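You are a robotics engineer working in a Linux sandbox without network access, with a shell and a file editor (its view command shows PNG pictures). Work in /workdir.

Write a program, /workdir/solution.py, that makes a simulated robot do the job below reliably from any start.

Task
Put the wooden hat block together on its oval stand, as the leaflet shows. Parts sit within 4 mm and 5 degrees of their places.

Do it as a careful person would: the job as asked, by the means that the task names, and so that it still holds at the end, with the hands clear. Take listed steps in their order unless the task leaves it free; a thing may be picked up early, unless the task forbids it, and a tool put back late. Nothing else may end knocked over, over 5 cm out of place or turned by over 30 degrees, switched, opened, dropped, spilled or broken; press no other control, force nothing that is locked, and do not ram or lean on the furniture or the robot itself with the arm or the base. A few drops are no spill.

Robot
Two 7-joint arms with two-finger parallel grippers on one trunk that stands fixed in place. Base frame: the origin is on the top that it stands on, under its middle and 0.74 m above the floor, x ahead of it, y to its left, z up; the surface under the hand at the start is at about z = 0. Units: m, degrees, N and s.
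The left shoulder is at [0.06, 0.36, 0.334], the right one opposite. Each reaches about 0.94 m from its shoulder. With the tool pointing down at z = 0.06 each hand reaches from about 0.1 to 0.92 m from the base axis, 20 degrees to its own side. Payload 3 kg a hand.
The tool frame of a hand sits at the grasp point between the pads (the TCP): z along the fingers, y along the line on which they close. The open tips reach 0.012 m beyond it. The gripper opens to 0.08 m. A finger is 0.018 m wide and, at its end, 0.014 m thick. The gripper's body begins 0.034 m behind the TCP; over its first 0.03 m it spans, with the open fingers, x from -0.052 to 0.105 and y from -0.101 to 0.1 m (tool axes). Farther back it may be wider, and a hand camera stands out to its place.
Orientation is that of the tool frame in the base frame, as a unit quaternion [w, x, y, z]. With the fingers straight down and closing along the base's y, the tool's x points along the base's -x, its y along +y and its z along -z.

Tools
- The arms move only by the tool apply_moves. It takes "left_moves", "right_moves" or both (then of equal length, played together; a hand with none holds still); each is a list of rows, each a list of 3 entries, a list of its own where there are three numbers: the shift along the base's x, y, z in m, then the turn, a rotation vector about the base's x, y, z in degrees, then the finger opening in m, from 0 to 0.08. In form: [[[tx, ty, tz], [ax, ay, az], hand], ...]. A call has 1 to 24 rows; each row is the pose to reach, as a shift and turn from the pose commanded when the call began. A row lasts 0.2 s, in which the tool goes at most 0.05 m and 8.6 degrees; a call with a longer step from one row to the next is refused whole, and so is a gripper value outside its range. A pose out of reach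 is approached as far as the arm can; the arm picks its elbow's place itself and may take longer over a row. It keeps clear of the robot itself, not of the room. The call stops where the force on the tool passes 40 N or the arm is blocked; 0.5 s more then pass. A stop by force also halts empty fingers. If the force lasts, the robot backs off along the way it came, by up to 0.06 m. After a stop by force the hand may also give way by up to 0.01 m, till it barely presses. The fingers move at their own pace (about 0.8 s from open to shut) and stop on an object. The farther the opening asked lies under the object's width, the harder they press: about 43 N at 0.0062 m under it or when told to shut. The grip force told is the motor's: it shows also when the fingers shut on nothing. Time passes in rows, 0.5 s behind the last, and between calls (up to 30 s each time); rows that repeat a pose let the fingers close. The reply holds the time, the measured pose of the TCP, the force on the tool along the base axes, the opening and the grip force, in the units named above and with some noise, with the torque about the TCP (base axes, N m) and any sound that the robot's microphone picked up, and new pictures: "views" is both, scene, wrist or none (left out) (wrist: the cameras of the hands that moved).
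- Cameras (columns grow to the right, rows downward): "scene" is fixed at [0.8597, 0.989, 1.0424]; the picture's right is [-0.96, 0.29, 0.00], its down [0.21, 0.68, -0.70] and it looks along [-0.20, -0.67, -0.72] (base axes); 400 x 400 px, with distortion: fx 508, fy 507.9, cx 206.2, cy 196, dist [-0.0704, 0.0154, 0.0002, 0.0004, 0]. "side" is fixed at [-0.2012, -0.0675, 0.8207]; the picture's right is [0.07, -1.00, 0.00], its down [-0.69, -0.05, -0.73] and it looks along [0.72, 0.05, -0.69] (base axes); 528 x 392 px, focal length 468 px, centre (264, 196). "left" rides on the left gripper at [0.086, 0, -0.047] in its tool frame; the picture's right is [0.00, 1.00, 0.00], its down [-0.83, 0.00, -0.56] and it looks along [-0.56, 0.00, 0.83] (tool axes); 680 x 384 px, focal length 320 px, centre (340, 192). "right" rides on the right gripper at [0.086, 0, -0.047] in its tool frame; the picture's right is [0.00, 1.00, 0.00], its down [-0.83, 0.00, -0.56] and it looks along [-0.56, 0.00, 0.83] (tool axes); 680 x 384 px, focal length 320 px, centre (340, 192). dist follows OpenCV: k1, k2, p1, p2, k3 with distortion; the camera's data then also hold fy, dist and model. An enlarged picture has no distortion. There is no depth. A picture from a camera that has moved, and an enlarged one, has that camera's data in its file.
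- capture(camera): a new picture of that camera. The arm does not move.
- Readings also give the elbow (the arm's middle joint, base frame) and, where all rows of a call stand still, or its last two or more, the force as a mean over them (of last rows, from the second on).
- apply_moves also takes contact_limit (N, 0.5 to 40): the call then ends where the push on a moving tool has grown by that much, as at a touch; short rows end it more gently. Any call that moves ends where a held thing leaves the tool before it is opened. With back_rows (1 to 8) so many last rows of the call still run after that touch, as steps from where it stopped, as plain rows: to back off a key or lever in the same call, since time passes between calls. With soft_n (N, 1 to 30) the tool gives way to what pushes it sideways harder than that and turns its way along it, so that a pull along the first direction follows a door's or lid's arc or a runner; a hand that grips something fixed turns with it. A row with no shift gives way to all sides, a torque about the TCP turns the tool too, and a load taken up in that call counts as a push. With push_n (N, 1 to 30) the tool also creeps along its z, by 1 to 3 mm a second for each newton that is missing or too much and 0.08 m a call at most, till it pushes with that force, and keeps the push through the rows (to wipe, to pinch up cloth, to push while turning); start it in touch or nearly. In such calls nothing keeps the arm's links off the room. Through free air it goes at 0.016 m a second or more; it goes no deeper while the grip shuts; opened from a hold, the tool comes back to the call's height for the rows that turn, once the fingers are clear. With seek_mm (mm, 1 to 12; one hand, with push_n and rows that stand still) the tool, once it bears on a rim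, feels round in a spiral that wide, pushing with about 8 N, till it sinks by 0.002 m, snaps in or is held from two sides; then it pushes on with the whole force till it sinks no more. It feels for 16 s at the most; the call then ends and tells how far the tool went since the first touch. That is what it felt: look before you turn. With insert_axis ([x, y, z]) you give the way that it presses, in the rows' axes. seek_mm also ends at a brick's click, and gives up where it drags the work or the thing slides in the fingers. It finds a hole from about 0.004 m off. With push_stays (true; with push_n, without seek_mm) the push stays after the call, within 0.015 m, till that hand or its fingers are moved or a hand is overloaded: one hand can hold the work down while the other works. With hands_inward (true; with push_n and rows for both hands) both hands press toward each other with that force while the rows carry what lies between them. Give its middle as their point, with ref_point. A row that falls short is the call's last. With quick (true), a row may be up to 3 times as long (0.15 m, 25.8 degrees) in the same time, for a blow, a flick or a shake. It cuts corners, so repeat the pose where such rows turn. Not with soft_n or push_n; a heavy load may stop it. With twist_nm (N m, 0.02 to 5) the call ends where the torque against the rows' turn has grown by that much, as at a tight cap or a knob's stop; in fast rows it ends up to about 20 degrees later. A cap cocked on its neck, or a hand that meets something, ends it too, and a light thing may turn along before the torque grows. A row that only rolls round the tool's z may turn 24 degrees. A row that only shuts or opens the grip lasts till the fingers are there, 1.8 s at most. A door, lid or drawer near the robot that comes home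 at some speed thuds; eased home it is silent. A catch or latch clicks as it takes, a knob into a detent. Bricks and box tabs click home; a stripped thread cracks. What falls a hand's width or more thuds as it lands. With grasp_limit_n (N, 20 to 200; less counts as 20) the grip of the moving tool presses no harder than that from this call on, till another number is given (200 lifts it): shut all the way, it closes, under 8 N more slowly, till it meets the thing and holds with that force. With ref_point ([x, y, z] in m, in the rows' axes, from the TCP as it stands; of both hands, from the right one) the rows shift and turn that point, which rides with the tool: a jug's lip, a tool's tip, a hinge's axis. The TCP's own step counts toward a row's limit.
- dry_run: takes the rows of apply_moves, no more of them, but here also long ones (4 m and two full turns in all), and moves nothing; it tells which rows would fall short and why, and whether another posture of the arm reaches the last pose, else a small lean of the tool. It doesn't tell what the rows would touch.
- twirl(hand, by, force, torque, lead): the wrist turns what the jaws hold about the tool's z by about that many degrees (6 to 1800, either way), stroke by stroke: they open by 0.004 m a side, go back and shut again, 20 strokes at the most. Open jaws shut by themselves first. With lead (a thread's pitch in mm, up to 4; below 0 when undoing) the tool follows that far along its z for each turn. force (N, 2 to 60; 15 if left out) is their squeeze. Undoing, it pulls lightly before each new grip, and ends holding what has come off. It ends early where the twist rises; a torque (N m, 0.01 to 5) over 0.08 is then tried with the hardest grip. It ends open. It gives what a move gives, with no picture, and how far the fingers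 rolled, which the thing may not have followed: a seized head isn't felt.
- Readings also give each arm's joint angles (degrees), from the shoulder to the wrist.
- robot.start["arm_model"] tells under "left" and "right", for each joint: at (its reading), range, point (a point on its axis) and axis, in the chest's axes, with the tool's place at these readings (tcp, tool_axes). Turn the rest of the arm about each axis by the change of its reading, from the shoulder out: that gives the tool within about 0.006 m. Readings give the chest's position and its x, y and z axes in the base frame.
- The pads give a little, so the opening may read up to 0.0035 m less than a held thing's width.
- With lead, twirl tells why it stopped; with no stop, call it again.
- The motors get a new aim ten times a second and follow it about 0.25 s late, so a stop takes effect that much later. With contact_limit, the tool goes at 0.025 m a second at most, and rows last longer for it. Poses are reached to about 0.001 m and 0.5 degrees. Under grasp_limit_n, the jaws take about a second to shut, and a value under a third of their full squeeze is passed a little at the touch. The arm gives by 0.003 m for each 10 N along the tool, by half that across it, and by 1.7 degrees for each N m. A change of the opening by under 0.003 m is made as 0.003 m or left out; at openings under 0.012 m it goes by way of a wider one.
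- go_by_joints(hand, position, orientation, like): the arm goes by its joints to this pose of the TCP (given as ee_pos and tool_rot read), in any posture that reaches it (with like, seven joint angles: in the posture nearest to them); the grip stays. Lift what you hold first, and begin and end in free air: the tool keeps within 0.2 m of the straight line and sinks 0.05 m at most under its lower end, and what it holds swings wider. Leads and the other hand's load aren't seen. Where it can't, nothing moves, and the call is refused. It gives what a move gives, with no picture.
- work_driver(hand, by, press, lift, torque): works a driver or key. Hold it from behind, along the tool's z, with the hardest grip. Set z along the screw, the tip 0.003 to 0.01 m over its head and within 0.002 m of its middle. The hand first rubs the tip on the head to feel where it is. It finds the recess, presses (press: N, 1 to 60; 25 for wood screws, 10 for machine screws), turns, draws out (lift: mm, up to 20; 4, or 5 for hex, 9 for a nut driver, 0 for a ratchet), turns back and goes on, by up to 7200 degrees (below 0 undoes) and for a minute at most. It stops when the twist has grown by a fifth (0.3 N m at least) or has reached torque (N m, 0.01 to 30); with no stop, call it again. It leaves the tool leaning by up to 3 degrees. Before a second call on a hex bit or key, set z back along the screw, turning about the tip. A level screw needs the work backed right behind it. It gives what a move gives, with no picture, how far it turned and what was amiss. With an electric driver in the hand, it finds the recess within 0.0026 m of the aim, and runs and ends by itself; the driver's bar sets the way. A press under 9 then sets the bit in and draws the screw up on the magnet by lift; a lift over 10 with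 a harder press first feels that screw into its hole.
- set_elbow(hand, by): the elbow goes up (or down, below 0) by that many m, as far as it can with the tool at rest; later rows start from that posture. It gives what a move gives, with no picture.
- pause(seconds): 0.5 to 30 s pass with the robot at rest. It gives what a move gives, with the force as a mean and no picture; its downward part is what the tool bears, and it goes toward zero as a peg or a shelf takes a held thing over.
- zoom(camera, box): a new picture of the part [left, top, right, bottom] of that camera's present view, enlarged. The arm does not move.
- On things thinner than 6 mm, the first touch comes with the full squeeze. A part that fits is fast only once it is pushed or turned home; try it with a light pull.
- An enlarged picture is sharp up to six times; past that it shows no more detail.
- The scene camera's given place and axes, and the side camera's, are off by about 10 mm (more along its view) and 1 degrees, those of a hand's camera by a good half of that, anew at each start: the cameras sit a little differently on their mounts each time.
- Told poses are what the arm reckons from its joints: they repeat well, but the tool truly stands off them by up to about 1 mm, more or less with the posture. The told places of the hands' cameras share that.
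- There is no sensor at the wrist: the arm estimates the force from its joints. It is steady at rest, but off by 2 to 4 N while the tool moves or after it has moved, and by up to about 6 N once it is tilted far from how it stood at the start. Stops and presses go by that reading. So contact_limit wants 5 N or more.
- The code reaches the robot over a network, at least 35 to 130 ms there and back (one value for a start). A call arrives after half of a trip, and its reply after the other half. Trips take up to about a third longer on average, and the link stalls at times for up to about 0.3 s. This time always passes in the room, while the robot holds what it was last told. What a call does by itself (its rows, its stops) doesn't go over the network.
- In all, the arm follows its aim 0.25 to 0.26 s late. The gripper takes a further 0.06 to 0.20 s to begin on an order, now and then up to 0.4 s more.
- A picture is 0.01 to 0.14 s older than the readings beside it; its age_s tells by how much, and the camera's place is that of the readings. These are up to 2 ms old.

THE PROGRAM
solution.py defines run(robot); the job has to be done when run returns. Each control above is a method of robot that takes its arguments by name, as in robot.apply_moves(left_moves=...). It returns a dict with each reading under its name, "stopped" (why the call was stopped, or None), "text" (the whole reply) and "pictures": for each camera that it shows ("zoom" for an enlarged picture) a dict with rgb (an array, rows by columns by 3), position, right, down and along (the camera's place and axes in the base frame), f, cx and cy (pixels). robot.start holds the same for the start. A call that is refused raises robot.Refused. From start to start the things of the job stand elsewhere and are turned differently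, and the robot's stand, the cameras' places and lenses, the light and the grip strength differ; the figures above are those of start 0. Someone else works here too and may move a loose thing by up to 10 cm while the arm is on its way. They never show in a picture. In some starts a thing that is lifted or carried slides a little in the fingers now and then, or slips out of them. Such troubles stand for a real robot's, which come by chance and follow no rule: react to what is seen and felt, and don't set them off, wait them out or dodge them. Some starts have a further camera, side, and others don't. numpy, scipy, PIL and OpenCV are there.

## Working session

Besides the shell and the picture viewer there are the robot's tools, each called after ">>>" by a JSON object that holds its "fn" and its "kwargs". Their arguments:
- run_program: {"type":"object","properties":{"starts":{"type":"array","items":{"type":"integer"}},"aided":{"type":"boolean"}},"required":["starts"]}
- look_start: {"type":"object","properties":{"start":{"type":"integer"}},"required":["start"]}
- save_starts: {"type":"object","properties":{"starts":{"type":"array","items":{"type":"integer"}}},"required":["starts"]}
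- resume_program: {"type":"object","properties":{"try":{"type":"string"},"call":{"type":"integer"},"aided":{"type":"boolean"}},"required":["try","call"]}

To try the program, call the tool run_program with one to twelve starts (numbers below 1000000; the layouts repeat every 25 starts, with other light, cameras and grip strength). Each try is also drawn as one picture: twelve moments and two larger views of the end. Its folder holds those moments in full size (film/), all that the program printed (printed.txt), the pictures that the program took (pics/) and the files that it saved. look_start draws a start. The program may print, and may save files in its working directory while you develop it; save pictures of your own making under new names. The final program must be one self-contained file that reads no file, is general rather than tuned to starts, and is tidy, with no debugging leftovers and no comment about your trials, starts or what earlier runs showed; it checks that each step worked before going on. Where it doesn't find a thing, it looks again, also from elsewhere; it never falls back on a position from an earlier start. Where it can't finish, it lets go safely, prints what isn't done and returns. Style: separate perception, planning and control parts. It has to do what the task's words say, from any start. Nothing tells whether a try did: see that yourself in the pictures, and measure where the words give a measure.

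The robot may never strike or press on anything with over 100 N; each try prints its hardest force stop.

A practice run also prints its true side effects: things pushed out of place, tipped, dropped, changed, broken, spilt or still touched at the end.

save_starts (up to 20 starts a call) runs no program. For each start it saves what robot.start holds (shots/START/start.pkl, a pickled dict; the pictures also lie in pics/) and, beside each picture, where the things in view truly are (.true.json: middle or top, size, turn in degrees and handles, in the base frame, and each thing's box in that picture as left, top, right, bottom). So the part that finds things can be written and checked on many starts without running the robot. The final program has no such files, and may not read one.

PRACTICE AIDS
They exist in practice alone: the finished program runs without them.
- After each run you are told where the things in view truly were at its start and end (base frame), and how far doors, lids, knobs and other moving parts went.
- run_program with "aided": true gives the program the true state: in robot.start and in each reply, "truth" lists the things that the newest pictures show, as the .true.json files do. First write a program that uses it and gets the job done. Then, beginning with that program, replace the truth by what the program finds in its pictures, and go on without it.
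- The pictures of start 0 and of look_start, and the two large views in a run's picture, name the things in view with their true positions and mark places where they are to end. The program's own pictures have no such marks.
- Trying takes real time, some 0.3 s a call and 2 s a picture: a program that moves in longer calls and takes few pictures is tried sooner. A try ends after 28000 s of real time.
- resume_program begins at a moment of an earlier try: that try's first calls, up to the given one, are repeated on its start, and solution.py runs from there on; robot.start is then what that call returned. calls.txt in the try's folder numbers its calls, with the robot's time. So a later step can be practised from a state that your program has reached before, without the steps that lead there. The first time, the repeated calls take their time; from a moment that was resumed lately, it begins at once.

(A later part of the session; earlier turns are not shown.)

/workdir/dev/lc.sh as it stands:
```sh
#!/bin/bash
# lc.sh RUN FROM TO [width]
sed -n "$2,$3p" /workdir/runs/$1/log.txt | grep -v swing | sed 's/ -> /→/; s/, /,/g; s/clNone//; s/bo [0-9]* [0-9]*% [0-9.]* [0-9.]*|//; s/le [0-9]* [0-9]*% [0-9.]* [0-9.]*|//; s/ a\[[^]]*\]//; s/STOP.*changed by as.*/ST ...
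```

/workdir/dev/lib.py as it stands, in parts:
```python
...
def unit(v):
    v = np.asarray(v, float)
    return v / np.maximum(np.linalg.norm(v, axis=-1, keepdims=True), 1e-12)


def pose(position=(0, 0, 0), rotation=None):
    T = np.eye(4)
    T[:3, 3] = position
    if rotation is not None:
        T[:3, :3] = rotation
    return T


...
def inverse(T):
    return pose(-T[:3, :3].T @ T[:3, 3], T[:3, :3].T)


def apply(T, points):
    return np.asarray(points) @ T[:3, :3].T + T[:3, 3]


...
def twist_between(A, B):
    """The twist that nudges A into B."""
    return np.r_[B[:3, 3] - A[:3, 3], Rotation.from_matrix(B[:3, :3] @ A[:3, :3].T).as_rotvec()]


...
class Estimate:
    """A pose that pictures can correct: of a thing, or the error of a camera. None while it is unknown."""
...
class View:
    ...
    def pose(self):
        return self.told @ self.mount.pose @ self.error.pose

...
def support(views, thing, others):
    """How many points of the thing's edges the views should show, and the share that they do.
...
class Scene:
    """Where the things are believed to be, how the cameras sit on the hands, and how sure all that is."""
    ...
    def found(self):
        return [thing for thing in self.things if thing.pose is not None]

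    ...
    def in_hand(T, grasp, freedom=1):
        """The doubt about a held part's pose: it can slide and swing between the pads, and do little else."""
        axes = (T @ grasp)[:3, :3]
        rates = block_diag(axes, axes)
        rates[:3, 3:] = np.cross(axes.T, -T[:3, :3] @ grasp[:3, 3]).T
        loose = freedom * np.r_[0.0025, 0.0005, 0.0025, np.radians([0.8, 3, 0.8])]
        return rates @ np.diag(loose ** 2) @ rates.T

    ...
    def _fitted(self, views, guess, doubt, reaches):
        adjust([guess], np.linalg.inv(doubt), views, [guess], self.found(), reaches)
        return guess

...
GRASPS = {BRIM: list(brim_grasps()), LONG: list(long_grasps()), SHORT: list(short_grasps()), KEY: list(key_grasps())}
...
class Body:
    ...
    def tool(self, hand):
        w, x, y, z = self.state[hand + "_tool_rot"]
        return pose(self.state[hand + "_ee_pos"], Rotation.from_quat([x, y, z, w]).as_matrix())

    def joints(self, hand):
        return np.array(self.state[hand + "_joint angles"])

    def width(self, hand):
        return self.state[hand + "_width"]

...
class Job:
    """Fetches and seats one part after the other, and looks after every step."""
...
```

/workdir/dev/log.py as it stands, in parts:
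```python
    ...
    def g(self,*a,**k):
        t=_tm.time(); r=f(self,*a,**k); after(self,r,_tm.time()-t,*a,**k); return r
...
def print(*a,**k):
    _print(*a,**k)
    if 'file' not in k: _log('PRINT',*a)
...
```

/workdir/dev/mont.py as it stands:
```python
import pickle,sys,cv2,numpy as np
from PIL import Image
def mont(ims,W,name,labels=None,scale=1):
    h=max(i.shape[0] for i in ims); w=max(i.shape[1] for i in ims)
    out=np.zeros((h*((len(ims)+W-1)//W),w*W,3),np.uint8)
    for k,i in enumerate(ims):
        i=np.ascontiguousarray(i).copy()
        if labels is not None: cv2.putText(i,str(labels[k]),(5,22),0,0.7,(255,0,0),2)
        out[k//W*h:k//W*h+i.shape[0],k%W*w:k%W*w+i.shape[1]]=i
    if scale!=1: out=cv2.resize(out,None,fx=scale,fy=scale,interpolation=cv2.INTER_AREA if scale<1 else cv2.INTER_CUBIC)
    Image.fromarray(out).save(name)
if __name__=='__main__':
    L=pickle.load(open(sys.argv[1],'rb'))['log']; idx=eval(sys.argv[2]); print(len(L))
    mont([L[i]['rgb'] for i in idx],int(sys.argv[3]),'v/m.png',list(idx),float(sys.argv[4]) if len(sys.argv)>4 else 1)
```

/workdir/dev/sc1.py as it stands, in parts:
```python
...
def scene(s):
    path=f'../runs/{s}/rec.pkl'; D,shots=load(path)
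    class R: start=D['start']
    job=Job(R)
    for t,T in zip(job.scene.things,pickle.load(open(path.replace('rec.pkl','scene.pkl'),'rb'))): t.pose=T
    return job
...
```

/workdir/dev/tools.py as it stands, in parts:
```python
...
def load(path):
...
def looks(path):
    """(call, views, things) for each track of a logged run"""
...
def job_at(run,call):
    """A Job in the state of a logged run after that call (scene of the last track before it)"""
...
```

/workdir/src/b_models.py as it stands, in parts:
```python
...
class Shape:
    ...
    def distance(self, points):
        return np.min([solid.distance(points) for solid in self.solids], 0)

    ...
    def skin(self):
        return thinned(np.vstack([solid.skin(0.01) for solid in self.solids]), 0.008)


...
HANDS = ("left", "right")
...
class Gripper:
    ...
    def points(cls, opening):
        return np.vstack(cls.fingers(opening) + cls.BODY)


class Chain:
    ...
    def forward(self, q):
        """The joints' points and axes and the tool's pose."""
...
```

View /workdir/runs/037_start51/film.png

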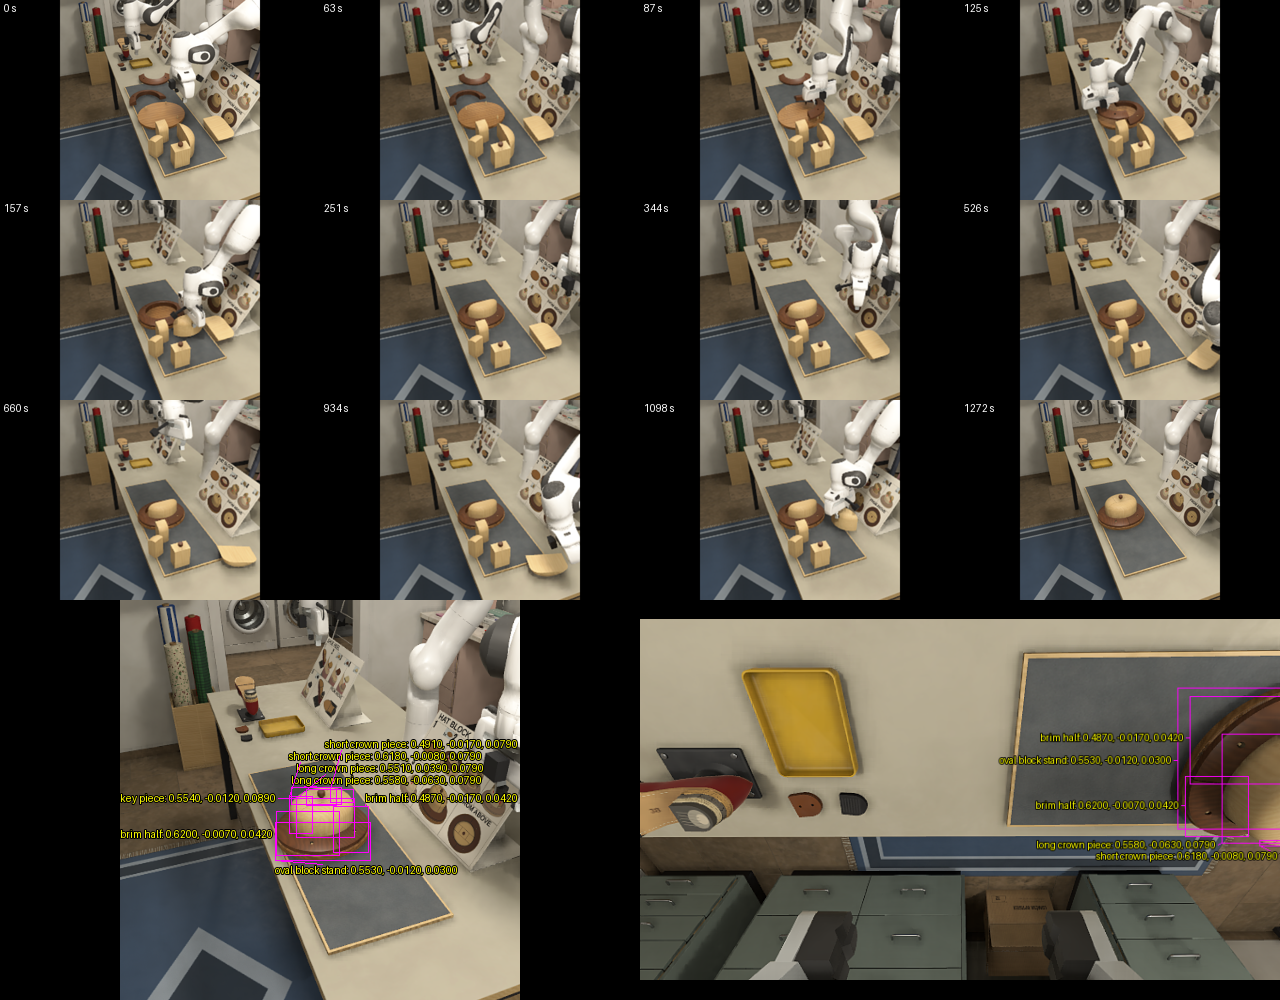

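```bash
cd /workdir/dev; export OMP_NUM_THREADS=1; cat > t22.py <<'E'
from t9 import *
run='037_start51'
for call in (242,246,251):
    job=job_at(run,call); ch=job.body.chains['right']; q=job.body.joints('right')
    P,A,T=ch.forward(q); P,A=P[0],A[0]
    L=job.scene.leaflet; skin=apply(L.pose,L.shape.solids[0].skin(.004))
    if call==242: print(ch.axes.round(2),ch.points.round(3),ch.zero)
    w=P[4]; 
    loc=(skin-w)@np.c_[np.cross(A[5],A[4]),A[5],A[4]]
    i=np.linalg.norm(loc,axis=1).argmin(); print(call,'wrist',w.round(3),'nearest',loc[i].round(3), 'fore dir',(A[4]@unit(w-P[3])).round(2))
    for back in (0,.05,.1,.15):
        for s in (1,-1):
            c=np.array([0,s*.08,-back*np.sign(A[4]@(w-P[3]))]); d=np.linalg.norm(loc-c,axis=1); print(f'  b{back} s{s} {d.min()*1e3:.0f}',loc[d.argmin()].round(3),end='')
        print()
E
python t22.py; ./lc.sh 037_start45 10 50 170
```

```text
[[ 0.    0.    1.  ]
 [-0.08  1.    0.  ]
 [ 0.05  0.    1.  ]
 [-0.11  0.99  0.  ]
 [ 0.86  0.09 -0.51]
 [-0.11  0.99 -0.  ]
 [-0.   -0.   -1.  ]] [[ 0.06  -0.36   0.334]
 [ 0.06  -0.36   0.334]
 [ 0.077 -0.359  0.65 ]
 [ 0.158 -0.35   0.645]
 [ 0.529 -0.31   0.522]
 [ 0.529 -0.31   0.522]
 [ 0.617 -0.3    0.415]] [  4.36   3.01   1.8  117.38  -0.11  59.62   6.22]
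242 wrist [0.276 0.2   0.223] nearest [0.062 0.077 0.016] fore dir 0.98
  b0 s1 39 [0.024 0.11  0.008]  b0 s-1 162 [0.099 0.046 0.027]
  b0.05 s1 48 [ 0.03   0.117 -0.043]  b0.05 s-1 170 [ 0.105  0.051 -0.022]
  b0.1 s1 59 [ 0.043  0.112 -0.076]  b0.1 s-1 179 [ 0.109  0.059 -0.071]
  b0.15 s1 88 [ 0.063  0.1   -0.092]  b0.15 s-1 187 [ 0.116  0.063 -0.117]
246 wrist [0.279 0.205 0.212] nearest [0.062 0.075 0.016] fore dir 0.98
  b0 s1 37 [0.023 0.109 0.005]  b0 s-1 160 [0.098 0.043 0.026]
  b0.05 s1 45 [ 0.03   0.114 -0.042]  b0.05 s-1 168 [ 0.106  0.048 -0.023]
  b0.1 s1 54 [ 0.037  0.117 -0.085]  b0.1 s-1 176 [ 0.109  0.055 -0.071]
  b0.15 s1 78 [ 0.058  0.104 -0.103]  b0.15 s-1 184 [ 0.116  0.06  -0.121]
251 wrist [0.271 0.217 0.228] nearest [0.022 0.095 0.011] fore dir 0.98
  b0 s1 21 [0.004 0.1   0.001]  b0 s-1 176 [0.035 0.091 0.021]
  b0.05 s1 26 [ 0.005  0.106 -0.048]  b0.05 s-1 182 [ 0.038  0.097 -0.03 ]
  b0.1 s1 33 [ 0.009  0.11  -0.091]  b0.1 s-1 188 [ 0.037  0.103 -0.079]
  b0.15 s1 59 [ 0.035  0.107 -0.111]  b0.15 s-1 194 [ 0.047  0.106 -0.12 ]
search 8v missing []
PLAN right br at [0.543,-0.232,0.012] grasp [0.046,0.0,0.014] lean 0 seat True [0.545,-0.09,0.027] q [10.0,0.0,0.0,138.0,0.0,42.0,-170.0]
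  track 1v st 148 94% 0.2 0.0|br 222 83% 0.2 0.0|br 338 85% 0.3 0.2|
#23 r 5r d[-0.5,0.5,-123.4] o56 cl12.0→[542.4,-277.6,86.4] F[1.3,-1.0,0.0] w56.0  
  track 1v st 122 86% 0.2 0.1|br 318 85% 0.3 0.2|br 180 92% 0.2 0.1|
#25 r 4r d[0.9,0.0,-60.1] o56 cl12.0→[543.5,-277.8,26.8] F[1.3,-0.4,-1.6] w56.0  
#26 r 3r d[0.0,0.0,0.0] o0 →[543.4,-277.8,26.8] F[1.3,-0.7,-0.9] w42.7  
#27 r 2r d[0.0,0.0,12.0] o0 →[543.0,-277.8,37.9] F[0.0,-0.4,-2.2] w42.7  
  track 1v st 19 99% 0.1 0.0|*br 119 93% 7.1 7.2|br 69 76% 0.1 0.0|
#29 r 1r d[0.0,0.0,-29.3] o0 cl9.0→[543.5,-277.8,26.4] F[0.1,-1.8,-0.8] w42.7 STOP
#30 r 3r d[0.0,0.0,0.0] o51 →[543.4,-277.9,26.3] F[1.0,-1.7,-0.8] w50.8  
#31 r 13r d[-0.2,-0.2,183.7] o51 →[542.9,-277.9,210.1] F[1.0,-0.5,-2.0] w50.8  
PRINT Setback: the brim half can't be taken anywhere as it is held
WITHDRAWN
  track 4v st 497 92% 0.6 0.1|br 568 86% 0.4 0.2|lo 81 89% 0.4 0.0|lo 135 95% 0.2 0.0|sh 64 84% 0.3 0.3|sh 142 84% 0.3 0.2|ke 31 97% 0.2 0.2|
search 4v missing []
PLAN right br at [0.508,-0.406,0.011] grasp [0.039,0.033,0.014] lean 0 seat True [0.546,0.042,0.026] q [-0.0,-10.0,-0.0,150.0,0.0,40.0,-10.0]
  track 1v st 147 88% 0.2 0.0|br 305 81% 0.5 0.2|br 253 91% 0.3 0.0|
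#44 r 5r d[-0.2,-0.2,-123.5] o56 cl12.0→[484.6,-360.6,86.9] F[0.6,-1.0,-0.2] w55.6  
  track 1v st 37 62% 0.1 0.0|br 154 76% 0.3 0.1|br 354 76% 0.3 0.1|
#46 r 3r d[-0.8,0.7,-60.9] o56 cl12.0→[483.2,-360.1,25.8] F[0.5,-1.5,0.4] w55.6  
#47 r 3r d[0.0,0.0,0.0] o0 →[482.9,-359.3,25.9] F[-1.0,0.1,2.5] w42.3  
#48 r 3r d[0.0,0.0,12.0] o0 →[483.4,-359.7,37.9] F[0.0,-0.7,-2.1] w42.3  
  track 1v br 56 67% 0.1 0.0|*br 165 95% 1.0 0.6|
#50 r 20r d[7.1,301.3,53.7] o0 →[490.0,-58.7,90.6] F[0.7,-1.3,-3.0] w42.3  
#51 r 6r d[22.3,141.8,0.0] o0 →[512.3,83.0,91.6] F[0.6,-2.1,-2.4] w42.3  
  track 2v st 219 93% 0.7 0.1|*br 276 85% 0.5 0.5|lo 81 99% 0.3 0.1|sh 32 96% 0.5 0.3|sh 103 93% 0.6 0.4|
#55 r 2r d[0.1,0.7,-11.1] o0 cl12.0→[513.0,83.8,80.5] F[0.5,-0.4,-1.6] w42.3  
  track 2v st 176 92% 0.1 0.1|*br 273 76% 0.5 0.1|lo 74 99% 0.1 0.0|sh 32 96% 0.0 0.1|sh 104 93% 0.2 0.1|
```

```bash
cd /workdir/dev; grep -n "PLAN\|PRINT" ../runs/037_start28/log.txt | cut -c1-170; ./lc.sh 037_start28 36 100 150
```

```text
14:PLAN 12.4s left br at [0.508, -0.217, 0.012] grasp [0.046, 0.0, 0.014] lean 0 seat True [0.513, -0.075, 0.027] q [54.0, 48.0, 0.0, 63.0, -0.0, 68.0, -128.0]
37:PLAN 4.0s right br at [0.455, -0.389, 0.012] grasp [0.046, 0.0, 0.014] lean 0 seat True [0.519, 0.056, 0.027] q [-11.0, -15.0, 0.0, 155.0, -0.0, 40.0, -181.0]
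50:PRINT Setback: the brim half can't be taken anywhere as it is held
60:PLAN 3.9s right br at [0.454, -0.389, 0.012] grasp [0.044, 0.017, 0.014] lean 0 seat True [0.518, 0.056, 0.027] q [-11.0, -12.0, 0.0, 153.0, -0.0, 40.0, -12.0]
72:PRINT Setback: the brim half can't be taken anywhere as it is held
83:PLAN 3.4s right br at [0.454, -0.39, 0.012] grasp [0.046, 0.0, 0.014] lean 0 seat True [0.518, 0.056, 0.027] q [-11.0, -15.0, 0.0, 156.0, -0.0, 40.0, -1.0]
95:PRINT Setback: the brim half can't be taken anywhere as it is held
105:PLAN 3.5s right br at [0.453, -0.39, 0.012] grasp [0.039, 0.033, 0.014] lean 0 seat True [0.518, 0.056, 0.027] q [-10.0, -10.0, 0.0, 150.0, -0.0, 40.0, -24.0]
134:PLAN 1.0s right lo at [0.334, 0.111, 0.005] grasp [0.0, 0.0, 0.075] lean 0 seat True [0.465, -0.007, 0.027] q [63.0, 5.0, -0.0, 133.0, -9.0, 37.0, -12.0]
158:PLAN 0.6s right lo at [0.457, 0.283, 0.012] grasp [0.0, 0.0, 0.075] lean 0 seat True [0.567, -0.011, 0.027] q [58.0, 46.0, -0.0, 68.0, 0.0, 66.0, 59.0]
182:PLAN 1.3s left sh at [0.652, 0.279, 0.011] grasp [0.0, 0.0, 0.075] lean 0 seat True [0.518, 0.055, 0.027] q [8.0, 17.0, -0.0, 115.0, -0.0, 48.0, 31.0]
193:PRINT Setback: the short crown piece slipped out of the fingers
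204:PLAN 2.0s left sh at [0.629, 0.176, 0.012] grasp [0.0, 0.0, 0.075] lean 0 seat True [0.514, -0.074, 0.027] q [18.0, 17.0, -0.0, 115.0, -0.0, 48.0, -100.0]
214:PRINT Setback: the short crown piece slipped out of the fingers
225:PLAN 1.5s left sh at [0.502, 0.305, 0.011] grasp [0.0, 0.0, 0.075] lean 0 seat True [0.518, 0.054, 0.026] q [7.0, -6.0, 0.0, 146.0, -0.0, 40.0, 5.0]
235:PRINT Setback: the short crown piece slipped out of the fingers
245:PLAN 1.1s left sh at [0.525, 0.201, 0.011] grasp [0.0, 0.0, 0.075] lean 0 seat True [0.514, -0.073, 0.027] q [19.0, 1.0, 0.0, 138.0, 0.0, 42.0, -163.0]
268:PLAN 2.1s left sh at [0.53, 0.304, 0.036] grasp [0.0, 0.005, 0.068] lean 83 seat False [0.456, 0.322, 0.01] q [6.0, 12.0, 0.0, 121.0, 0.0, 54.0, -176.0]
290:PLAN 0.9s right sh at [0.456, 0.323, 0.011] grasp [0.0, 0.0, 0.075] lean 0 seat True [0.519, 0.054, 0.027] q [60.0, 56.0, -0.0, 49.0, 0.0, 74.0, -90.0]
302:PRINT Setback: the short crown piece slipped out of the fingers
313:PLAN 0.9s left sh at [0.485, 0.189, 0.011] grasp [0.0, 0.0, 0.075] lean 0 seat True [0.518, 0.054, 0.027] q [22.0, -4.0, 0.0, 144.0, -0.0, 40.0, 56.0]
341:PLAN 1.2s left ke at [0.667, 0.399, 0.012] grasp [0.0, 0.0, 0.118] lean 0 seat True [0.516, -0.009, 0.027] q [-14.0, 22.0, 2.0, 107.0, 17.0, 57.0, 5.0]
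352:PRINT Setback: the key piece slipped out of the fingers
363:PLAN 1.3s left ke at [0.662, 0.409, 0.008] grasp [0.0, 0.0, 0.118] lean 0 seat True [0.516, -0.01, 0.027] q [-12.0, 20.0, 2.0, 110.0, 14.0, 53.0, 7.0]
393:PRINT The hat block is put together.
SEATED br -0.2 0.7 -0.0|
PLAN right br at [0.455,-0.389,0.012] grasp [0.046,0.0,0.014] lean 0 seat True [0.519,0.056,0.027] q [-11.0,-15.0,0.0,155.0,-0.0,40.0,-181.0]
  track 1v br 205 93% 0.1 0.0|
#48 r 5r d[-0.5,0.5,-123.8] o56 cl12.0→[446.6,-432.9,86.0] F[0.7,0.8,-0.3] w56.0  
  track 1v br 275 80% 0.2 0.0|
#50 r 3r d[0.4,-0.5,-59.6] o56 cl12.0→[446.8,-433.6,26.5] F[1.8,-0.3,1.0] w56.0  
#51 r 3r d[0.0,0.0,0.0] o0 →[446.7,-433.6,26.4] F[1.3,-0.6,1.1] w42.7  
#52 r 3r d[0.0,0.0,12.0] o0 →[446.6,-433.8,38.1] F[1.8,1.4,-1.6] w42.7  
  track 1v *br 111 91% 5.9 5.7|
#54 r 2r d[0.0,0.0,-32.7] o0 cl9.0→[447.0,-433.6,25.9] F[0.8,1.4,-2.0] w42.7 STOP
#55 r 3r d[0.0,0.0,0.0] o51 →[446.8,-433.7,26.2] F[0.8,1.5,-0.3] w50.6  
#56 r 14r d[0.1,-0.1,183.8] o51 →[447.0,-433.3,210.0] F[0.6,0.7,-1.8] w50.6  
PRINT Setback: the brim half can't be taken anywhere as it is held
WITHDRAWN
  track 4v st 474 88% 0.6 0.1|br 563 83% 0.4 0.2|lo 151 86% 1.9 0.1|lo 81 97% 0.1 0.2|sh 147 85% 0.5 0.0|sh 65 88% 0.5 0.2|ke 22 97% 0.7 0.2|
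search 4v missing []
PLAN right br at [0.454,-0.389,0.012] grasp [0.044,0.017,0.014] lean 0 seat True [0.518,0.056,0.027] q [-11.0,-12.0,0.0,153.0,-0.0,40.0,-12.0]
  track 1v st 54 76% 0.3 0.0|br 193 89% 0.2 0.0|br 34 83% 0.3 0.0|
#69 r 5r d[-0.4,0.4,-123.8] o56 cl12.0→[462.9,-435.4,86.0] F[0.4,0.6,0.2] w55.5  
  track 1v br 289 83% 0.2 0.0|
#71 r 3r d[-0.3,0.3,-59.6] o56 cl12.0→[462.2,-434.8,26.6] F[2.5,1.4,-0.1] w55.5  
#72 r 3r d[0.0,0.0,0.0] o0 →[462.1,-434.8,26.6] F[2.7,1.1,-0.1] w42.7  
#73 r 2r d[0.0,0.0,12.0] o0 →[462.3,-435.1,38.8] F[0.8,0.2,-3.3] w42.7  
  track 1v *br 115 93% 4.6 5.2|
#75 r 2r d[0.0,0.0,-33.1] o0 cl9.0→[462.7,-435.2,26.5] F[0.9,0.9,-1.0] w42.6 STOP
#76 r 3r d[0.0,0.0,0.0] o51 →[462.7,-435.4,26.6] F[0.3,0.7,1.4] w50.6  
#77 r 14r d[-0.2,-0.1,183.4] o51 →[461.6,-434.7,209.6] F[0.2,0.8,-0.2] w50.6  
PRINT Setback: the brim half can't be taken anywhere as it is held
#78 r 4r d[-0.2,-0.1,80.0] o51 →[461.4,-435.1,290.1] F[0.6,1.0,-1.8] w50.6  
WITHDRAWN
  track 4v st 465 90% 0.3 0.1|br 554 82% 0.4 0.0|lo 150 89% 0.9 0.2|lo 79 97% 0.1 0.0|sh 149 84% 0.0 0.1|sh 66 89% 0.0 0.1|ke 22 96% 0.1 0.1|
search 4v missing []
PLAN right br at [0.454,-0.39,0.012] grasp [0.046,0.0,0.014] lean 0 seat True [0.518,0.056,0.027] q [-11.0,-15.0,0.0,156.0,-0.0,40.0,-1.0]
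  track 1v br 204 88% 0.2 0.0|
#91 r 5r d[-0.2,0.1,-124.0] o56 cl12.0→[446.7,-435.0,86.4] F[1.2,0.2,0.4] w55.5  
  track 1v br 275 81% 0.3 0.1|
#93 r 3r d[-0.5,0.5,-60.2] o56 cl12.0→[445.9,-434.2,25.8] F[1.1,0.3,1.0] w55.5  
#94 r 3r d[0.0,0.0,0.0] o0 →[445.9,-434.2,25.9] F[0.9,0.1,1.0] w42.7  
#95 r 3r d[0.0,0.0,12.0] o0 →[445.7,-434.0,37.6] F[1.8,0.7,-2.2] w42.7  
  track 1v *br 112 95% 5.2 5.1|
#97 r 2r d[0.0,0.0,-32.2] o0 cl9.0→[445.6,-434.1,26.0] F[1.6,0.4,-1.2] w42.7 STOP
#98 r 3r d[0.0,0.0,0.0] o51 →[445.7,-434.2,26.2] F[1.6,1.0,0.3] w50.7  
#99 r 13r d[0.1,-0.0,183.8] o51 →[446.5,-434.6,210.0] F[0.4,0.0,-0.1] w50.7  
PRINT Setback: the brim half can't be taken anywhere as it is held
WITHDRAWN
```

```bash
cd /workdir/dev; export OMP_NUM_THREADS=1; cat t19.py; python t19.py 037_start28:53 037_start28:74 037_start28:96 037_start45:28; python - <<'E'
from t9 import *
for run,call in (('037_start28',53),('037_start28',74),('037_start28',96),('037_start45',28),('037_start45',49)):
    job=job_at(run,call); h=job.hold
    tw=twist_between(h.planned.pose,h.grasp); print(run,call,(tw[:3]*1e3).round(1),np.degrees(tw[3:]).round(1),'part z',h.part.pose[2].round(3),job.body.state[h.hand+'_finger_force'],job.body.state[h.hand+'_torque'])
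E
```

```text
from tools import *
from PIL import Image
import sys
ims=[]
for a in sys.argv[1:]:
    run,call=a.split(':'); Ls=looks(run); i=[k for k,l in enumerate(Ls) if l[0]>=int(call)][0]
    vs=Ls[i][1](); things=Ls[i][2]; things=things+[t for t in Ls[i-1][2] if not any(t.shape is u.shape and gap_between(t.pose,u.pose)[0]<.03 for u in things)]
    print(a,[(t.shape.name[:2],c,round(s,2)) for t in things for c,s in [support(vs,t,things)] if c>15])
    ims.append(draw(vs[0],things))
ims+=[0*ims[0]]*(len(ims)%2)
Image.fromarray(np.vstack([np.hstack(ims[i:i+2]) for i in range(0,len(ims),2)])).save('../v/m.png')
037_start28:53 [('br', 111, np.float64(0.91))]
037_start28:74 [('br', 115, np.float64(0.93))]
037_start28:96 [('br', 112, np.float64(0.95))]
037_start45:28 [('st', 19, np.float64(0.99)), ('br', 119, np.float64(0.93)), ('br', 68, np.float64(0.76))]
037_start28 53 [ 0.3 -2.4 -1.6] [ 2.8 -5.   0. ] part z [-0.085 -0.049  0.995  0.029] 32.0 [-0.18, 0.08, 0.02]
037_start28 74 [-0.1  0.4 -1.1] [-1.4 -5.  -0.5] part z [-0.083  0.031  0.996  0.029] 32.0 [-0.07, 0.07, 0.08]
037_start28 96 [ 0.   3.3 -1.4] [-2.7 -4.3  1. ] part z [-0.074  0.044  0.996  0.028] 31.7 [-0.29, 0.2, -0.01]
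037_start45 28 [-1.5  2.2 -2.6] [ 6.1 -3.8 -0.7] part z [-0.068 -0.104  0.992  0.029] 40.2 [0.03, -0.01, -0.27]
037_start45 49 [-1.1  0.4 -0.2] [0.2 0.4 0.3] part z [0.005 0.002 1.    0.023] 40.3 [0.29, 0.0, -0.07]
```

View /workdir/dev/v/m.png

```text
The path /workdir/dev/v/m.png does not exist. Please provide a valid path.
```

View /workdir/v/m.png

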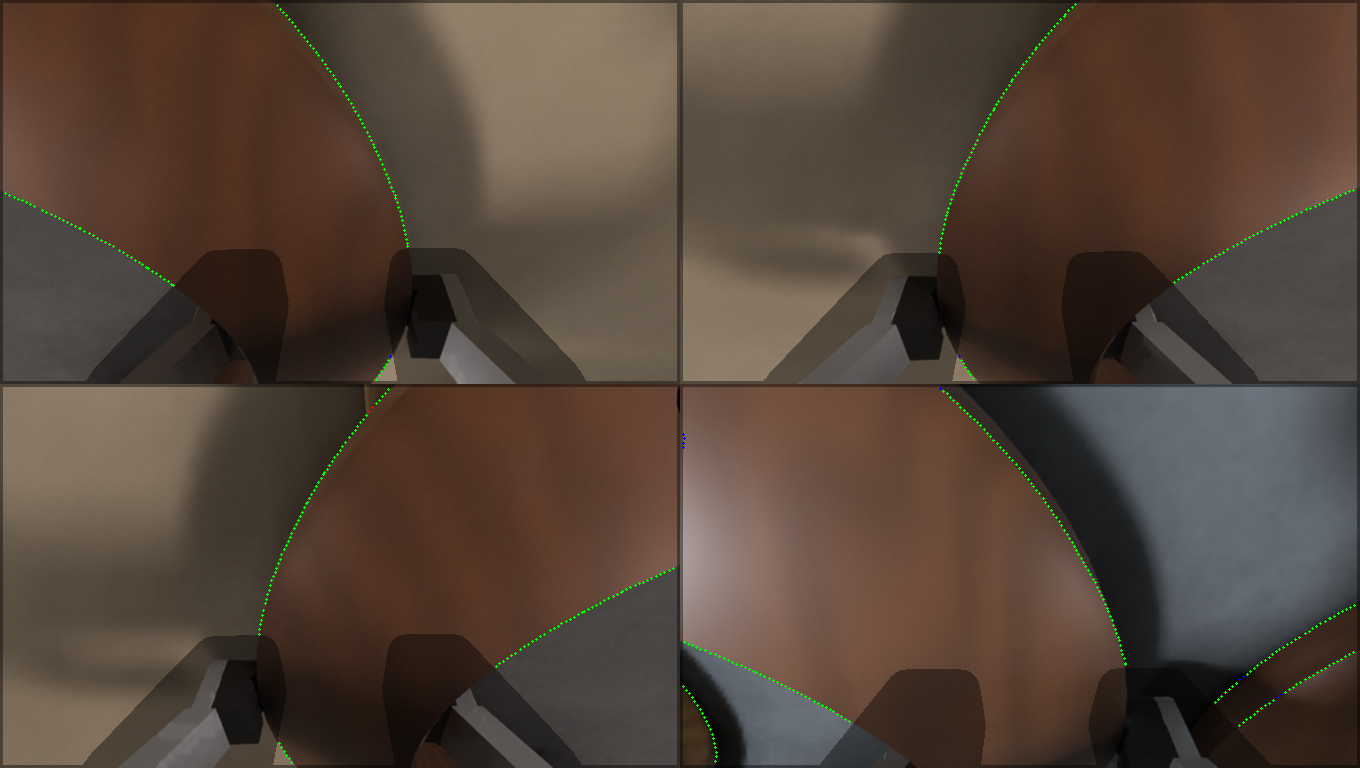

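```bash
cd /workdir/dev; export OMP_NUM_THREADS=1; sed -n 1,45p tools.py; cat > t23.py <<'E'
from tools import *
import glob,sys
out={}
for f in sorted(glob.glob('../runs/03[567]*/rec.pkl')):
    D=pickle.load(open(f,'rb')); run=f.split('/')[2]
    class R: start=D['start']
    job=Job(R); k=0
    for c,n,poses,mounts,errs in D['notes']:
        for _,_,r in D['log'][k:c]: job.body.state={**job.body.state,**r}
        k=c
        for h in HANDS:
            if 0.015<job.body.width(h) and job.body.state[h+'_finger_force']>15:
                T=job.body.tool(h); cand=[(p.shape,P) for p,P in zip(job.scene.parts,poses[3:]) if P is not None]
                s,P=min(cand,key=lambda c:c[0].distance(apply(inverse(c[1]),T[:3,3][None]))[0])
                G=inverse(P)@T; g=min(GRASPS[s],key=lambda g:np.linalg.norm(twist_between(g.pose,G)*[10,10,10,1,1,1]))
                tw=twist_between(g.pose,G); tw=np.r_[tw[:3]@g.pose[:3,:3]*1e3,np.degrees(tw[3:]@g.pose[:3,:3])]
                out.setdefault((s.name[:2],n),[]).append((tw,run,c))
    del D
for k,v in sorted(out.items()):
    A=np.array([x[0] for x in v]); print(k,len(A),'p50',np.percentile(abs(A),50,0).round(1),'p95',np.percentile(abs(A),95,0).round(1),'max',abs(A).max(0).round(1))
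    if k[0]=='br':
        for tw,run,c in v:
            if abs(tw[3])>2.2: print('    ',run,c,tw.round(1))
E
python t23.py
```

```text
import lib
from lib import *
import pickle,glob,json,time
from mont import mont
np.set_printoptions(precision=3,suppress=True,linewidth=160)
def load(path):
    D=pickle.load(open(path,'rb'))
    class R: start=D['start']
    body=Body(R); shots=[]; truth={}
    for i,(n,kw,r) in enumerate(D['log']):
        body.state={**body.state,**r}
        if n in('capture','zoom'):
            shots.append(dict(cam=kw['camera'],pic=r['pictures'][kw['camera'] if n=='capture' else 'zoom'],clouds=body.clouds('left')+body.clouds('right'),call=i+1,state=body.state))
    return D,shots
def truths(D):
    seen={}
    for r in [D['start']]+[r for _,_,r in D['log']]:
        t=r.get('truth') or []
        if isinstance(t,dict): t=t.get('things',[])
        for x in t: seen[(x['name'],tuple(x['centre']))]=x
    return list(seen.values())
def from_truth(t):
    sh={'oval':STAND,'brim':BRIM,'long':LONG,'shor':SHORT,'key ':KEY,'hat ':BOARD,'leaf':getattr(lib,'LEAFLET',None)}.get(t['name'][:4])
    if not sh or (t['name'][:4]=='leaf' and t['centre'][1]<-.45): return None
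    T=pose(t['centre'])@turn(Z,t['yaw'])
    if t['tilt']>60: T=T@turn(X,-90)
    return Estimate(sh,T@pose(-sh.middle))
def draw(v,things,S=1,reach=2):
    im=cv2.resize(np.uint8(np.clip(v.rgb*(0.6+0.4*v.clear[...,None]),0,1)*255),None,fx=S,fy=S,interpolation=cv2.INTER_CUBIC)
    for s in sight_all([v],things,things,reach):
        for u,m,w in zip(v.project(apply(s.thing.pose,s.points)),s.misses()/s.slack,s.weights):
            q=np.round((u+.5)*S-.5).astype(int); cv2.circle(im,(int(q[0]),int(q[1])),1,(0,255,0) if abs(m)<1 and w>.3 else (255,0,0) if w>.3 else (0,0,255),-1)
    return im
def looks(path):
    """(call, views, things) for each track of a logged run"""
    D,shots=load(path if path.endswith('.pkl') else f'../runs/{path}/rec.pkl'); out=[]
    for call,n,poses,mounts,errs in D['notes']:
        sh=[x for x in shots if x['call']<=call][-n:]; M={h:Estimate(pose=m) for h,m in zip(HANDS,mounts)}
        def mk(sh=sh,M=M,errs=errs):
            vs=[View(x['pic'],M[x['cam']],x['clouds']) for x in sh]
            for v,e in zip(vs,errs): v.error.pose=e
            return vs
        out.append((call,mk,[Estimate(s,T) for s,T in zip((BOARD,LEAFLET,STAND)+LEAFLET_ORDER,poses) if T is not None]))
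    return out
def job_at(run,call):
('br', 1) 71 p50 [0.4 0.5 0.5 0.2 0.3 0.1] p95 [3.  1.3 1.5 4.1 2.7 0.6] max [3.8 1.5 2.6 5.  6.1 1. ]
     035_start1 30 [ 0.3 -0.5 -0.1 -2.3  1.7  0.4]
     035_start1 32 [-0.2 -0.1  0.5 -2.4  1.8  0.3]
     036_start24 68 [-2.4 -0.2  0.7  2.3  1.9 -0.1]
     036_start24 112 [-3.8 -0.8  2.2  4.6  1.5 -0.2]
     036_start24 114 [-3.3 -0.3  1.2  3.9  2.8 -0.4]
     036_start24 116 [-3.1 -0.1  1.1  3.4  2.7 -0.6]
     036_start24 118 [-2.9  0.   0.8  2.9  2.3 -0.7]
     037_start28 53 [-2.4  0.3  1.6 -5.   2.8 -0. ]
     037_start28 74 [-0.4 -0.   1.1  4.6  2.3  0.5]
     037_start28 96 [-3.3 -0.   1.4  4.3  2.7 -1. ]
     037_start28 117 [-0.9 -0.1 -0.1  3.   1.7 -0. ]
     037_start45 28 [ 2.2 -1.5  2.6 -3.8  6.1  0.7]
('br', 2) 78 p50 [0.6 0.5 0.6 0.3 0.2 0.2] p95 [2.8 1.8 3.8 0.9 2.8 1. ] max [3.6 2.1 4.5 2.9 5.  2.3]
     035_start18 58 [-0.7 -0.5 -4.5 -2.4 -5.  -0.7]
     037_start28 123 [-2.8  0.2  0.4  2.9  0.3  0.2]
     037_start28 126 [-3.1  0.8 -2.4  2.8  3.4 -0.6]
('br', 4) 3 p50 [1.6 0.4 0.1 1.  0.2 0.1] p95 [1.9 0.4 0.3 1.2 0.4 0.1] max [1.9 0.4 0.3 1.2 0.4 0.1]
('br', 8) 2 p50 [1.6 0.1 0.3 0.5 0.4 0.1] p95 [1.7 0.2 0.4 0.5 0.4 0.1] max [1.7 0.2 0.4 0.5 0.4 0.1]
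('ke', 1) 32 p50 [0.4 0.6 0.5 0.4 0.4 0.2] p95 [1.2 1.  1.9 1.1 0.7 1.5] max [1.4 1.1 2.5 1.4 0.8 2.3]
('ke', 2) 50 p50 [0.5 0.8 0.3 0.4 0.3 0.2] p95 [2.1 1.5 2.2 1.  0.7 0.9] max [2.7 1.9 2.7 1.3 0.9 3.4]
('lo', 1) 43 p50 [0.4 0.4 0.4 0.2 0.3 0.2] p95 [0.8 0.9 1.  0.8 0.8 0.5] max [1.  1.1 1.7 1.3 1.2 0.5]
('lo', 2) 85 p50 [0.6 0.4 0.6 0.4 0.4 0.2] p95 [ 3.9  4.1 12.3  9.6  8.3  1.5] max [ 8.3  6.3 16.6 10.1 12.8  1.7]
('sh', 1) 52 p50 [0.5 0.5 0.6 0.4 0.5 0.1] p95 [1.  1.2 2.  1.  1.  0.4] max [1.6 1.3 2.4 1.3 1.2 0.8]
('sh', 2) 80 p50 [0.4 0.6 1.3 0.5 0.4 0.2] p95 [2.1 1.4 5.3 2.7 1.  0.7] max [ 2.5  2.6 14.2  5.5  2.6  1.3]
('sh', 4) 2 p50 [0.5 0.1 1.4 0.2 1.1 0.1] p95 [1.  0.1 1.6 0.2 1.5 0.1] max [1.  0.1 1.7 0.3 1.6 0.1]
('sh', 8) 2 p50 [0.4 0.1 1.9 0.2 1.  0.2] p95 [0.6 0.1 1.9 0.3 1.2 0.2] max [0.7 0.1 1.9 0.3 1.3 0.2]
```

```bash
cd /workdir/dev; export OMP_NUM_THREADS=1; cat >> t23.py <<'E'
for k in (('lo',2),('sh',2)):
    for tw,run,c in out[k]:
        if abs(tw[3])>2.2 or abs(tw[4])>3: print(k,run,c,tw.round(1))
E
python t23.py | tail -22; cat > t24.py <<'E'
from tools import *
import sys
for a in sys.argv[1:]:
    run,call=a.split(':'); call=int(call); Ls=looks(run); i=[k for k,l in enumerate(Ls) if l[0]>=call][0]
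    job=job_at(run,call); h=job.hold; vs=Ls[i][1](); T=job.body.tool(h.hand)
    for v in vs: v.error.pose=np.eye(4)
    h.grasp=h.planned.pose; h.part.pose=T@inverse(h.grasp)
    g=job.scene._fitted(vs,Estimate(h.part.shape,h.part.pose),Scene.in_hand(h.part.pose,h.grasp),(5,3,1.5))
    print(a,'planned',support(vs,h.part,job.scene.found()),end=' ')
    h.part.pose=g.pose; print('fitted',support(vs,h.part,job.scene.found()))
E
python t24.py 037_start28:53 037_start28:74 037_start28:96 037_start45:28 036_start24:112 036_start24:68
```

```text
('ke', 2) 50 p50 [0.5 0.8 0.3 0.4 0.3 0.2] p95 [2.1 1.5 2.2 1.  0.7 0.9] max [2.7 1.9 2.7 1.3 0.9 3.4]
('lo', 1) 43 p50 [0.4 0.4 0.4 0.2 0.3 0.2] p95 [0.8 0.9 1.  0.8 0.8 0.5] max [1.  1.1 1.7 1.3 1.2 0.5]
('lo', 2) 85 p50 [0.6 0.4 0.6 0.4 0.4 0.2] p95 [ 3.9  4.1 12.3  9.6  8.3  1.5] max [ 8.3  6.3 16.6 10.1 12.8  1.7]
('sh', 1) 52 p50 [0.5 0.5 0.6 0.4 0.5 0.1] p95 [1.  1.2 2.  1.  1.  0.4] max [1.6 1.3 2.4 1.3 1.2 0.8]
('sh', 2) 80 p50 [0.4 0.6 1.3 0.5 0.4 0.2] p95 [2.1 1.4 5.3 2.7 1.  0.7] max [ 2.5  2.6 14.2  5.5  2.6  1.3]
('sh', 4) 2 p50 [0.5 0.1 1.4 0.2 1.1 0.1] p95 [1.  0.1 1.6 0.2 1.5 0.1] max [1.  0.1 1.7 0.3 1.6 0.1]
('sh', 8) 2 p50 [0.4 0.1 1.9 0.2 1.  0.2] p95 [0.6 0.1 1.9 0.3 1.2 0.2] max [0.7 0.1 1.9 0.3 1.3 0.2]
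('lo', 2) 035_start12 270 [  0.9   6.3 -15.4  10.1   6.4   1.7]
('lo', 2) 035_start12 273 [  0.1   6.1 -16.4  10.    8.8   1.5]
('lo', 2) 035_start12 276 [  0.1   6.1 -16.6  10.    9.    1.5]
('lo', 2) 035_start16 109 [  8.3  -3.1 -13.3  -9.7  -2.3  -0.9]
('lo', 2) 035_start16 112 [  8.   -3.  -14.1  -9.5  -2.   -0.6]
('lo', 2) 036_start12 129 [ 2.1  4.4 -6.4  9.4  1.1  1.3]
('lo', 2) 036_start12 132 [ 2.2  4.3 -6.2  9.7  1.   1.4]
('lo', 2) 036_start23 123 [-2.2 -2.9 -8.1 -5.4 10.  -1.6]
('lo', 2) 036_start23 126 [-3.4 -2.8 -8.5 -5.4 11.9 -1.7]
('lo', 2) 036_start23 129 [-4.  -3.  -8.4 -5.5 12.8 -1.7]
('sh', 2) 037_start27 133 [ -0.1   2.6 -14.1   5.4   0.5  -0.4]
('sh', 2) 037_start27 136 [  0.1   2.5 -14.2   5.5   0.4   0. ]
('sh', 2) 037_start51 441 [-0.7 -0.  -5.3  2.7 -0.4 -0.1]
('sh', 2) 037_start51 444 [-1.3 -0.2 -5.5  2.8  0.  -0.4]
('sh', 2) 037_start51 447 [-1.5 -0.1 -5.9  2.7 -0.  -0.4]
037_start28:53 planned (151, np.float64(0.6956408101154957)) fitted (152, np.float64(0.7083755672079514))
037_start28:74 planned (149, np.float64(0.61468478078452)) fitted (149, np.float64(0.735914283691528))
037_start28:96 planned (156, np.float64(0.6942786897126337)) fitted (145, np.float64(0.7618126886991905))
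037_start45:28 planned (158, np.float64(0.9357309681405146)) fitted (155, np.float64(0.9206516588973276))
036_start24:112 planned (163, np.float64(0.37937323133148065)) fitted (160, np.float64(0.5767775102066024))
036_start24:68 planned (162, np.float64(0.37826371351156607)) fitted (159, np.float64(0.6067177781285722))
```

```bash
cd /workdir/dev; for r in 188,193 209,214 230,235 296,302 347,352; do ./lc.sh 037_start28 ${r%,*} ${r#*,} 170; echo; done; ./lc.sh 037_start33 296 345 150
```

```text
#197 l 3r d[0.1,-0.5,-60.3] o68 cl12.0→[651.5,278.9,86.4] F[-0.5,0.2,0.2] w67.7  
#198 l 3r d[0.0,0.0,0.0] o0 →[651.5,278.7,86.5] F[-0.7,-0.2,0.5] w53.2  
#199 l 2r d[0.0,0.0,12.0] o0 →[651.4,279.0,98.3] F[0.0,-0.6,-1.6] w53.2  
  track 1v sh 85 94% 0.3 0.0|*sh 87 92% 0.8 0.9|ke 77 85% 0.2 0.2|
#201 l 20r d[-141.0,-12.7,125.9] o0 →[508.2,310.0,152.8] F[1.0,0.1,0.0] w0.0 STOP stopped in row 16 (left hand): the held thing left the tool; the comma 
PRINT Setback: the short crown piece slipped out of the fingers

#217 l 4r d[-0.1,0.6,-60.6] o68 cl12.0→[630.0,176.0,86.4] F[-0.3,0.1,0.8] w67.9  
#218 l 3r d[0.0,0.0,0.0] o0 →[629.8,176.1,86.4] F[-0.6,0.2,0.8] w53.4  
#219 l 2r d[0.0,0.0,12.0] o0 →[629.4,176.2,98.7] F[0.2,-1.0,-2.7] w53.4  
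  track 1v *sh 91 99% 0.7 0.8|
#221 l 20r d[-124.7,27.3,31.0] o0 →[503.9,203.8,129.3] F[0.2,-0.1,1.5] w0.0 STOP stopped in row 20 (left hand): the held thing left the tool; the comma 
PRINT Setback: the short crown piece slipped out of the fingers

#237 l 3r d[0.8,-0.2,-59.6] o68 cl12.0→[502.6,305.5,86.7] F[1.7,0.1,-0.6] w68.3  
#238 l 3r d[0.0,0.0,0.0] o0 →[502.5,305.1,86.8] F[1.4,0.4,-0.6] w53.2  
#239 l 2r d[0.0,0.0,12.0] o0 →[502.6,305.1,99.1] F[0.8,-0.5,-2.5] w53.2  
  track 1v sh 125 86% 0.2 0.2|*sh 88 93% 1.2 0.9|
#241 l 17r d[16.0,-260.1,124.3] o0 →[502.0,305.4,214.7] F[0.4,0.4,0.0] w0.0 STOP stopped in row 5 (left hand): the held thing left the tool; the comman 
PRINT Setback: the short crown piece slipped out of the fingers

#304 r 4r d[0.9,0.1,-59.4] o68 cl12.0→[456.3,322.1,86.2] F[0.0,0.8,0.6] w68.5  
#305 r 3r d[0.0,0.0,0.0] o0 →[456.3,322.1,86.0] F[0.5,1.3,0.4] w53.4  
#306 r 2r d[0.0,0.0,12.0] o0 →[456.6,322.2,98.2] F[-0.1,0.4,-2.0] w53.4  
  track 1v *sh 112 85% 0.8 0.8|
#308 r 20r d[48.3,-117.6,7.3] o0 →[505.4,204.6,106.0] F[1.3,0.3,0.1] w49.7  
#309 r 20r d[1.6,-17.7,118.3] o0 →[505.5,204.0,164.1] F[1.0,0.0,0.2] w0.0 STOP stopped in row 17 (right hand): the held thing left the tool; the comm 
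PRINT Setback: the short crown piece slipped out of the fingers

#357 l 3r d[-0.4,-16.9,-58.3] o36 cl12.0→[668.8,429.9,125.5] F[-0.7,-0.2,0.9] w35.9  
#358 l 3r d[0.0,0.0,0.0] o0 →[668.9,429.9,125.6] F[-0.9,-0.3,1.0] w21.2  
#359 l 3r d[0.0,0.0,12.0] o0 →[668.4,429.9,137.5] F[-0.5,-0.6,-2.4] w21.2  
  track 1v *ke 173 82% 1.6 0.8|
#361 l 20r d[-202.1,-224.9,20.0] o0 →[620.2,375.1,157.5] F[-0.9,-0.1,0.3] w0.0 STOP stopped in row 5 (left hand): the held thing left the tool; the comman 
PRINT Setback: the key piece slipped out of the fingers

PLAN None
STROKE [0.422,0.535,0.0] -96 CD left TIP [0.438,0.624,0.044] z[-0.2,0.2,-1.0] => [0.416,0.475,0.06] -92
  track 1v lo 158 86% 1.0 1.2|ke 35 94% 0.3 0.1|
#314 l 3r d[0.0,0.0,0.0] o0 →[449.8,609.6,209.9] F[-0.4,-1.6,-0.8] w0.0  
#315 l 7r d[-11.9,14.0,-165.7] o0 cl12.0→[437.9,623.0,44.2] F[-0.5,0.0,-1.2] w0.0  
#316 l 11r d[-11.7,-25.2,0.0] o0 cl9.0→[425.8,609.2,45.0] F[-1.9,1.0,-0.3] w0.0 STOP
#317 l 1r d[-0.4,-1.4,-0.8] o0 →[425.9,609.3,45.1] F[-2.4,4.3,1.3] w0.0  
#318 l 1r d[-0.5,-0.7,-0.9] o0 →[425.8,609.2,45.1] F[-1.9,6.1,3.4] w0.0  
#319 l 3r d[-0.6,-5.7,12.4] o0 →[424.3,604.1,55.6] F[-3.2,9.0,-0.1] w0.0  
#320 l 3r d[-0.9,-7.0,14.3] o0 →[424.0,595.4,69.5] F[-1.7,3.7,-1.6] w0.0  
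#321 l 3r d[-0.6,-8.8,10.7] o0 →[423.2,587.6,80.9] F[-1.9,6.1,0.8] w0.0  
#322 l 3r d[-0.7,-9.5,9.2] o0 →[422.9,579.4,91.3] F[-3.2,9.6,4.2] w0.0  
#323 l 3r d[-1.0,-9.3,8.7] o0 →[422.7,569.2,100.4] F[-0.3,9.2,5.1] w0.0  
#324 l 2r d[-0.4,-9.2,7.6] o0 →[422.7,559.3,109.3] F[-0.9,7.0,6.9] w0.0  
#325 l 2r d[-0.5,-9.8,5.9] o0 →[422.7,556.1,113.8] F[-0.5,2.2,3.0] w0.0 STOP stopped in row 2 (left hand): the force on the tool passed its limit a 
#326 l 7r d[12.9,-13.0,96.2] o0 →[435.3,542.5,207.9] F[-1.0,0.6,-2.6] w0.0  
#327 l 3r d[0.0,0.0,0.0] o80 →[435.3,542.6,207.8] F[-0.9,0.6,-2.4] w80.0  
  track 4v st 293 86% 0.1 0.0|br 537 76% 0.1 0.0|br 421 77% 0.1 0.0|lo 209 88% 0.1 0.0|sh 146 94% 0.1 0.0|sh 157 98% 0.0 0.0|ke 186 92% 0.3 0.1|
search 4v missing []
PLAN None
STROKE [0.419,0.535,0.0] -95 CD left TIP [0.432,0.624,0.044] z[-0.2,0.2,-1.0] => [0.414,0.475,0.06] -92
  track 1v lo 159 86% 1.2 1.2|ke 32 95% 0.4 0.1|
#340 l 3r d[0.0,0.0,0.0] o0 →[444.7,610.4,209.7] F[-0.5,-1.1,-0.7] w0.0  
#341 l 6r d[-12.2,13.8,-165.5] o0 cl12.0→[431.6,623.6,44.5] F[0.5,-0.1,0.9] w0.0  
#342 l 10r d[-7.5,-25.8,-0.3] o0 cl9.0→[424.2,608.7,44.5] F[-1.2,1.4,-0.1] w0.0 STOP
#343 l 1r d[-0.3,-1.3,-0.3] o0 →[424.3,608.6,44.7] F[-2.1,4.6,1.9] w0.0  
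#344 l 1r d[-0.5,-0.7,-0.5] o0 →[424.0,608.5,44.7] F[-1.0,7.1,1.1] w0.0  
#345 l 3r d[-0.4,-5.5,12.7] o0 →[423.8,601.4,56.4] F[-0.6,2.5,-3.4] w0.0  
#346 l 3r d[-0.4,-8.2,12.5] o0 →[423.4,594.2,69.3] F[-1.6,4.8,-2.1] w0.0  
#347 l 3r d[-0.6,-8.6,10.5] o0 →[423.4,586.0,80.8] F[0.3,6.5,0.8] w0.0  
#348 l 3r d[-0.2,-9.2,8.7] o0 →[423.4,578.1,90.6] F[-1.5,10.3,4.6] w0.0  
#349 l 3r d[-0.6,-9.1,8.7] o0 →[423.0,568.5,99.7] F[-0.2,9.0,5.6] w0.0  
#350 l 3r d[-0.3,-9.2,7.7] o0 →[422.8,559.4,107.6] F[-0.3,8.2,6.4] w0.0  
#351 l 3r d[-0.4,-10.6,6.9] o0 →[422.4,548.3,116.1] F[-0.5,6.8,10.4] w0.0  
#352 l 2r d[-0.4,-10.1,5.0] o0 →[422.3,538.0,121.3] F[-2.0,5.5,12.4] w0.0  
#353 l 3r d[-0.8,-11.6,4.6] o0 →[421.7,525.6,125.8] F[0.5,3.9,10.8] w0.0  
#354 l 3r d[-0.3,-11.9,2.6] o0 →[421.5,513.3,128.6] F[-0.9,3.8,10.4] w0.0  
#355 l 3r d[-0.5,-12.3,1.2] o0 →[421.2,500.0,129.9] F[2.8,1.0,10.5] w0.0  
#356 l 2r d[0.2,-11.8,-0.6] o0 →[420.9,487.9,129.2] F[-0.6,-0.1,12.7] w0.0  
  track 2v lo 338 90% 5.8 3.8|ke 121 86% 0.4 0.0|
#360 l 2r d[-0.1,-3.9,-0.0] o0 →[420.7,483.6,128.7] F[-1.5,-0.6,12.7] w0.0  
```

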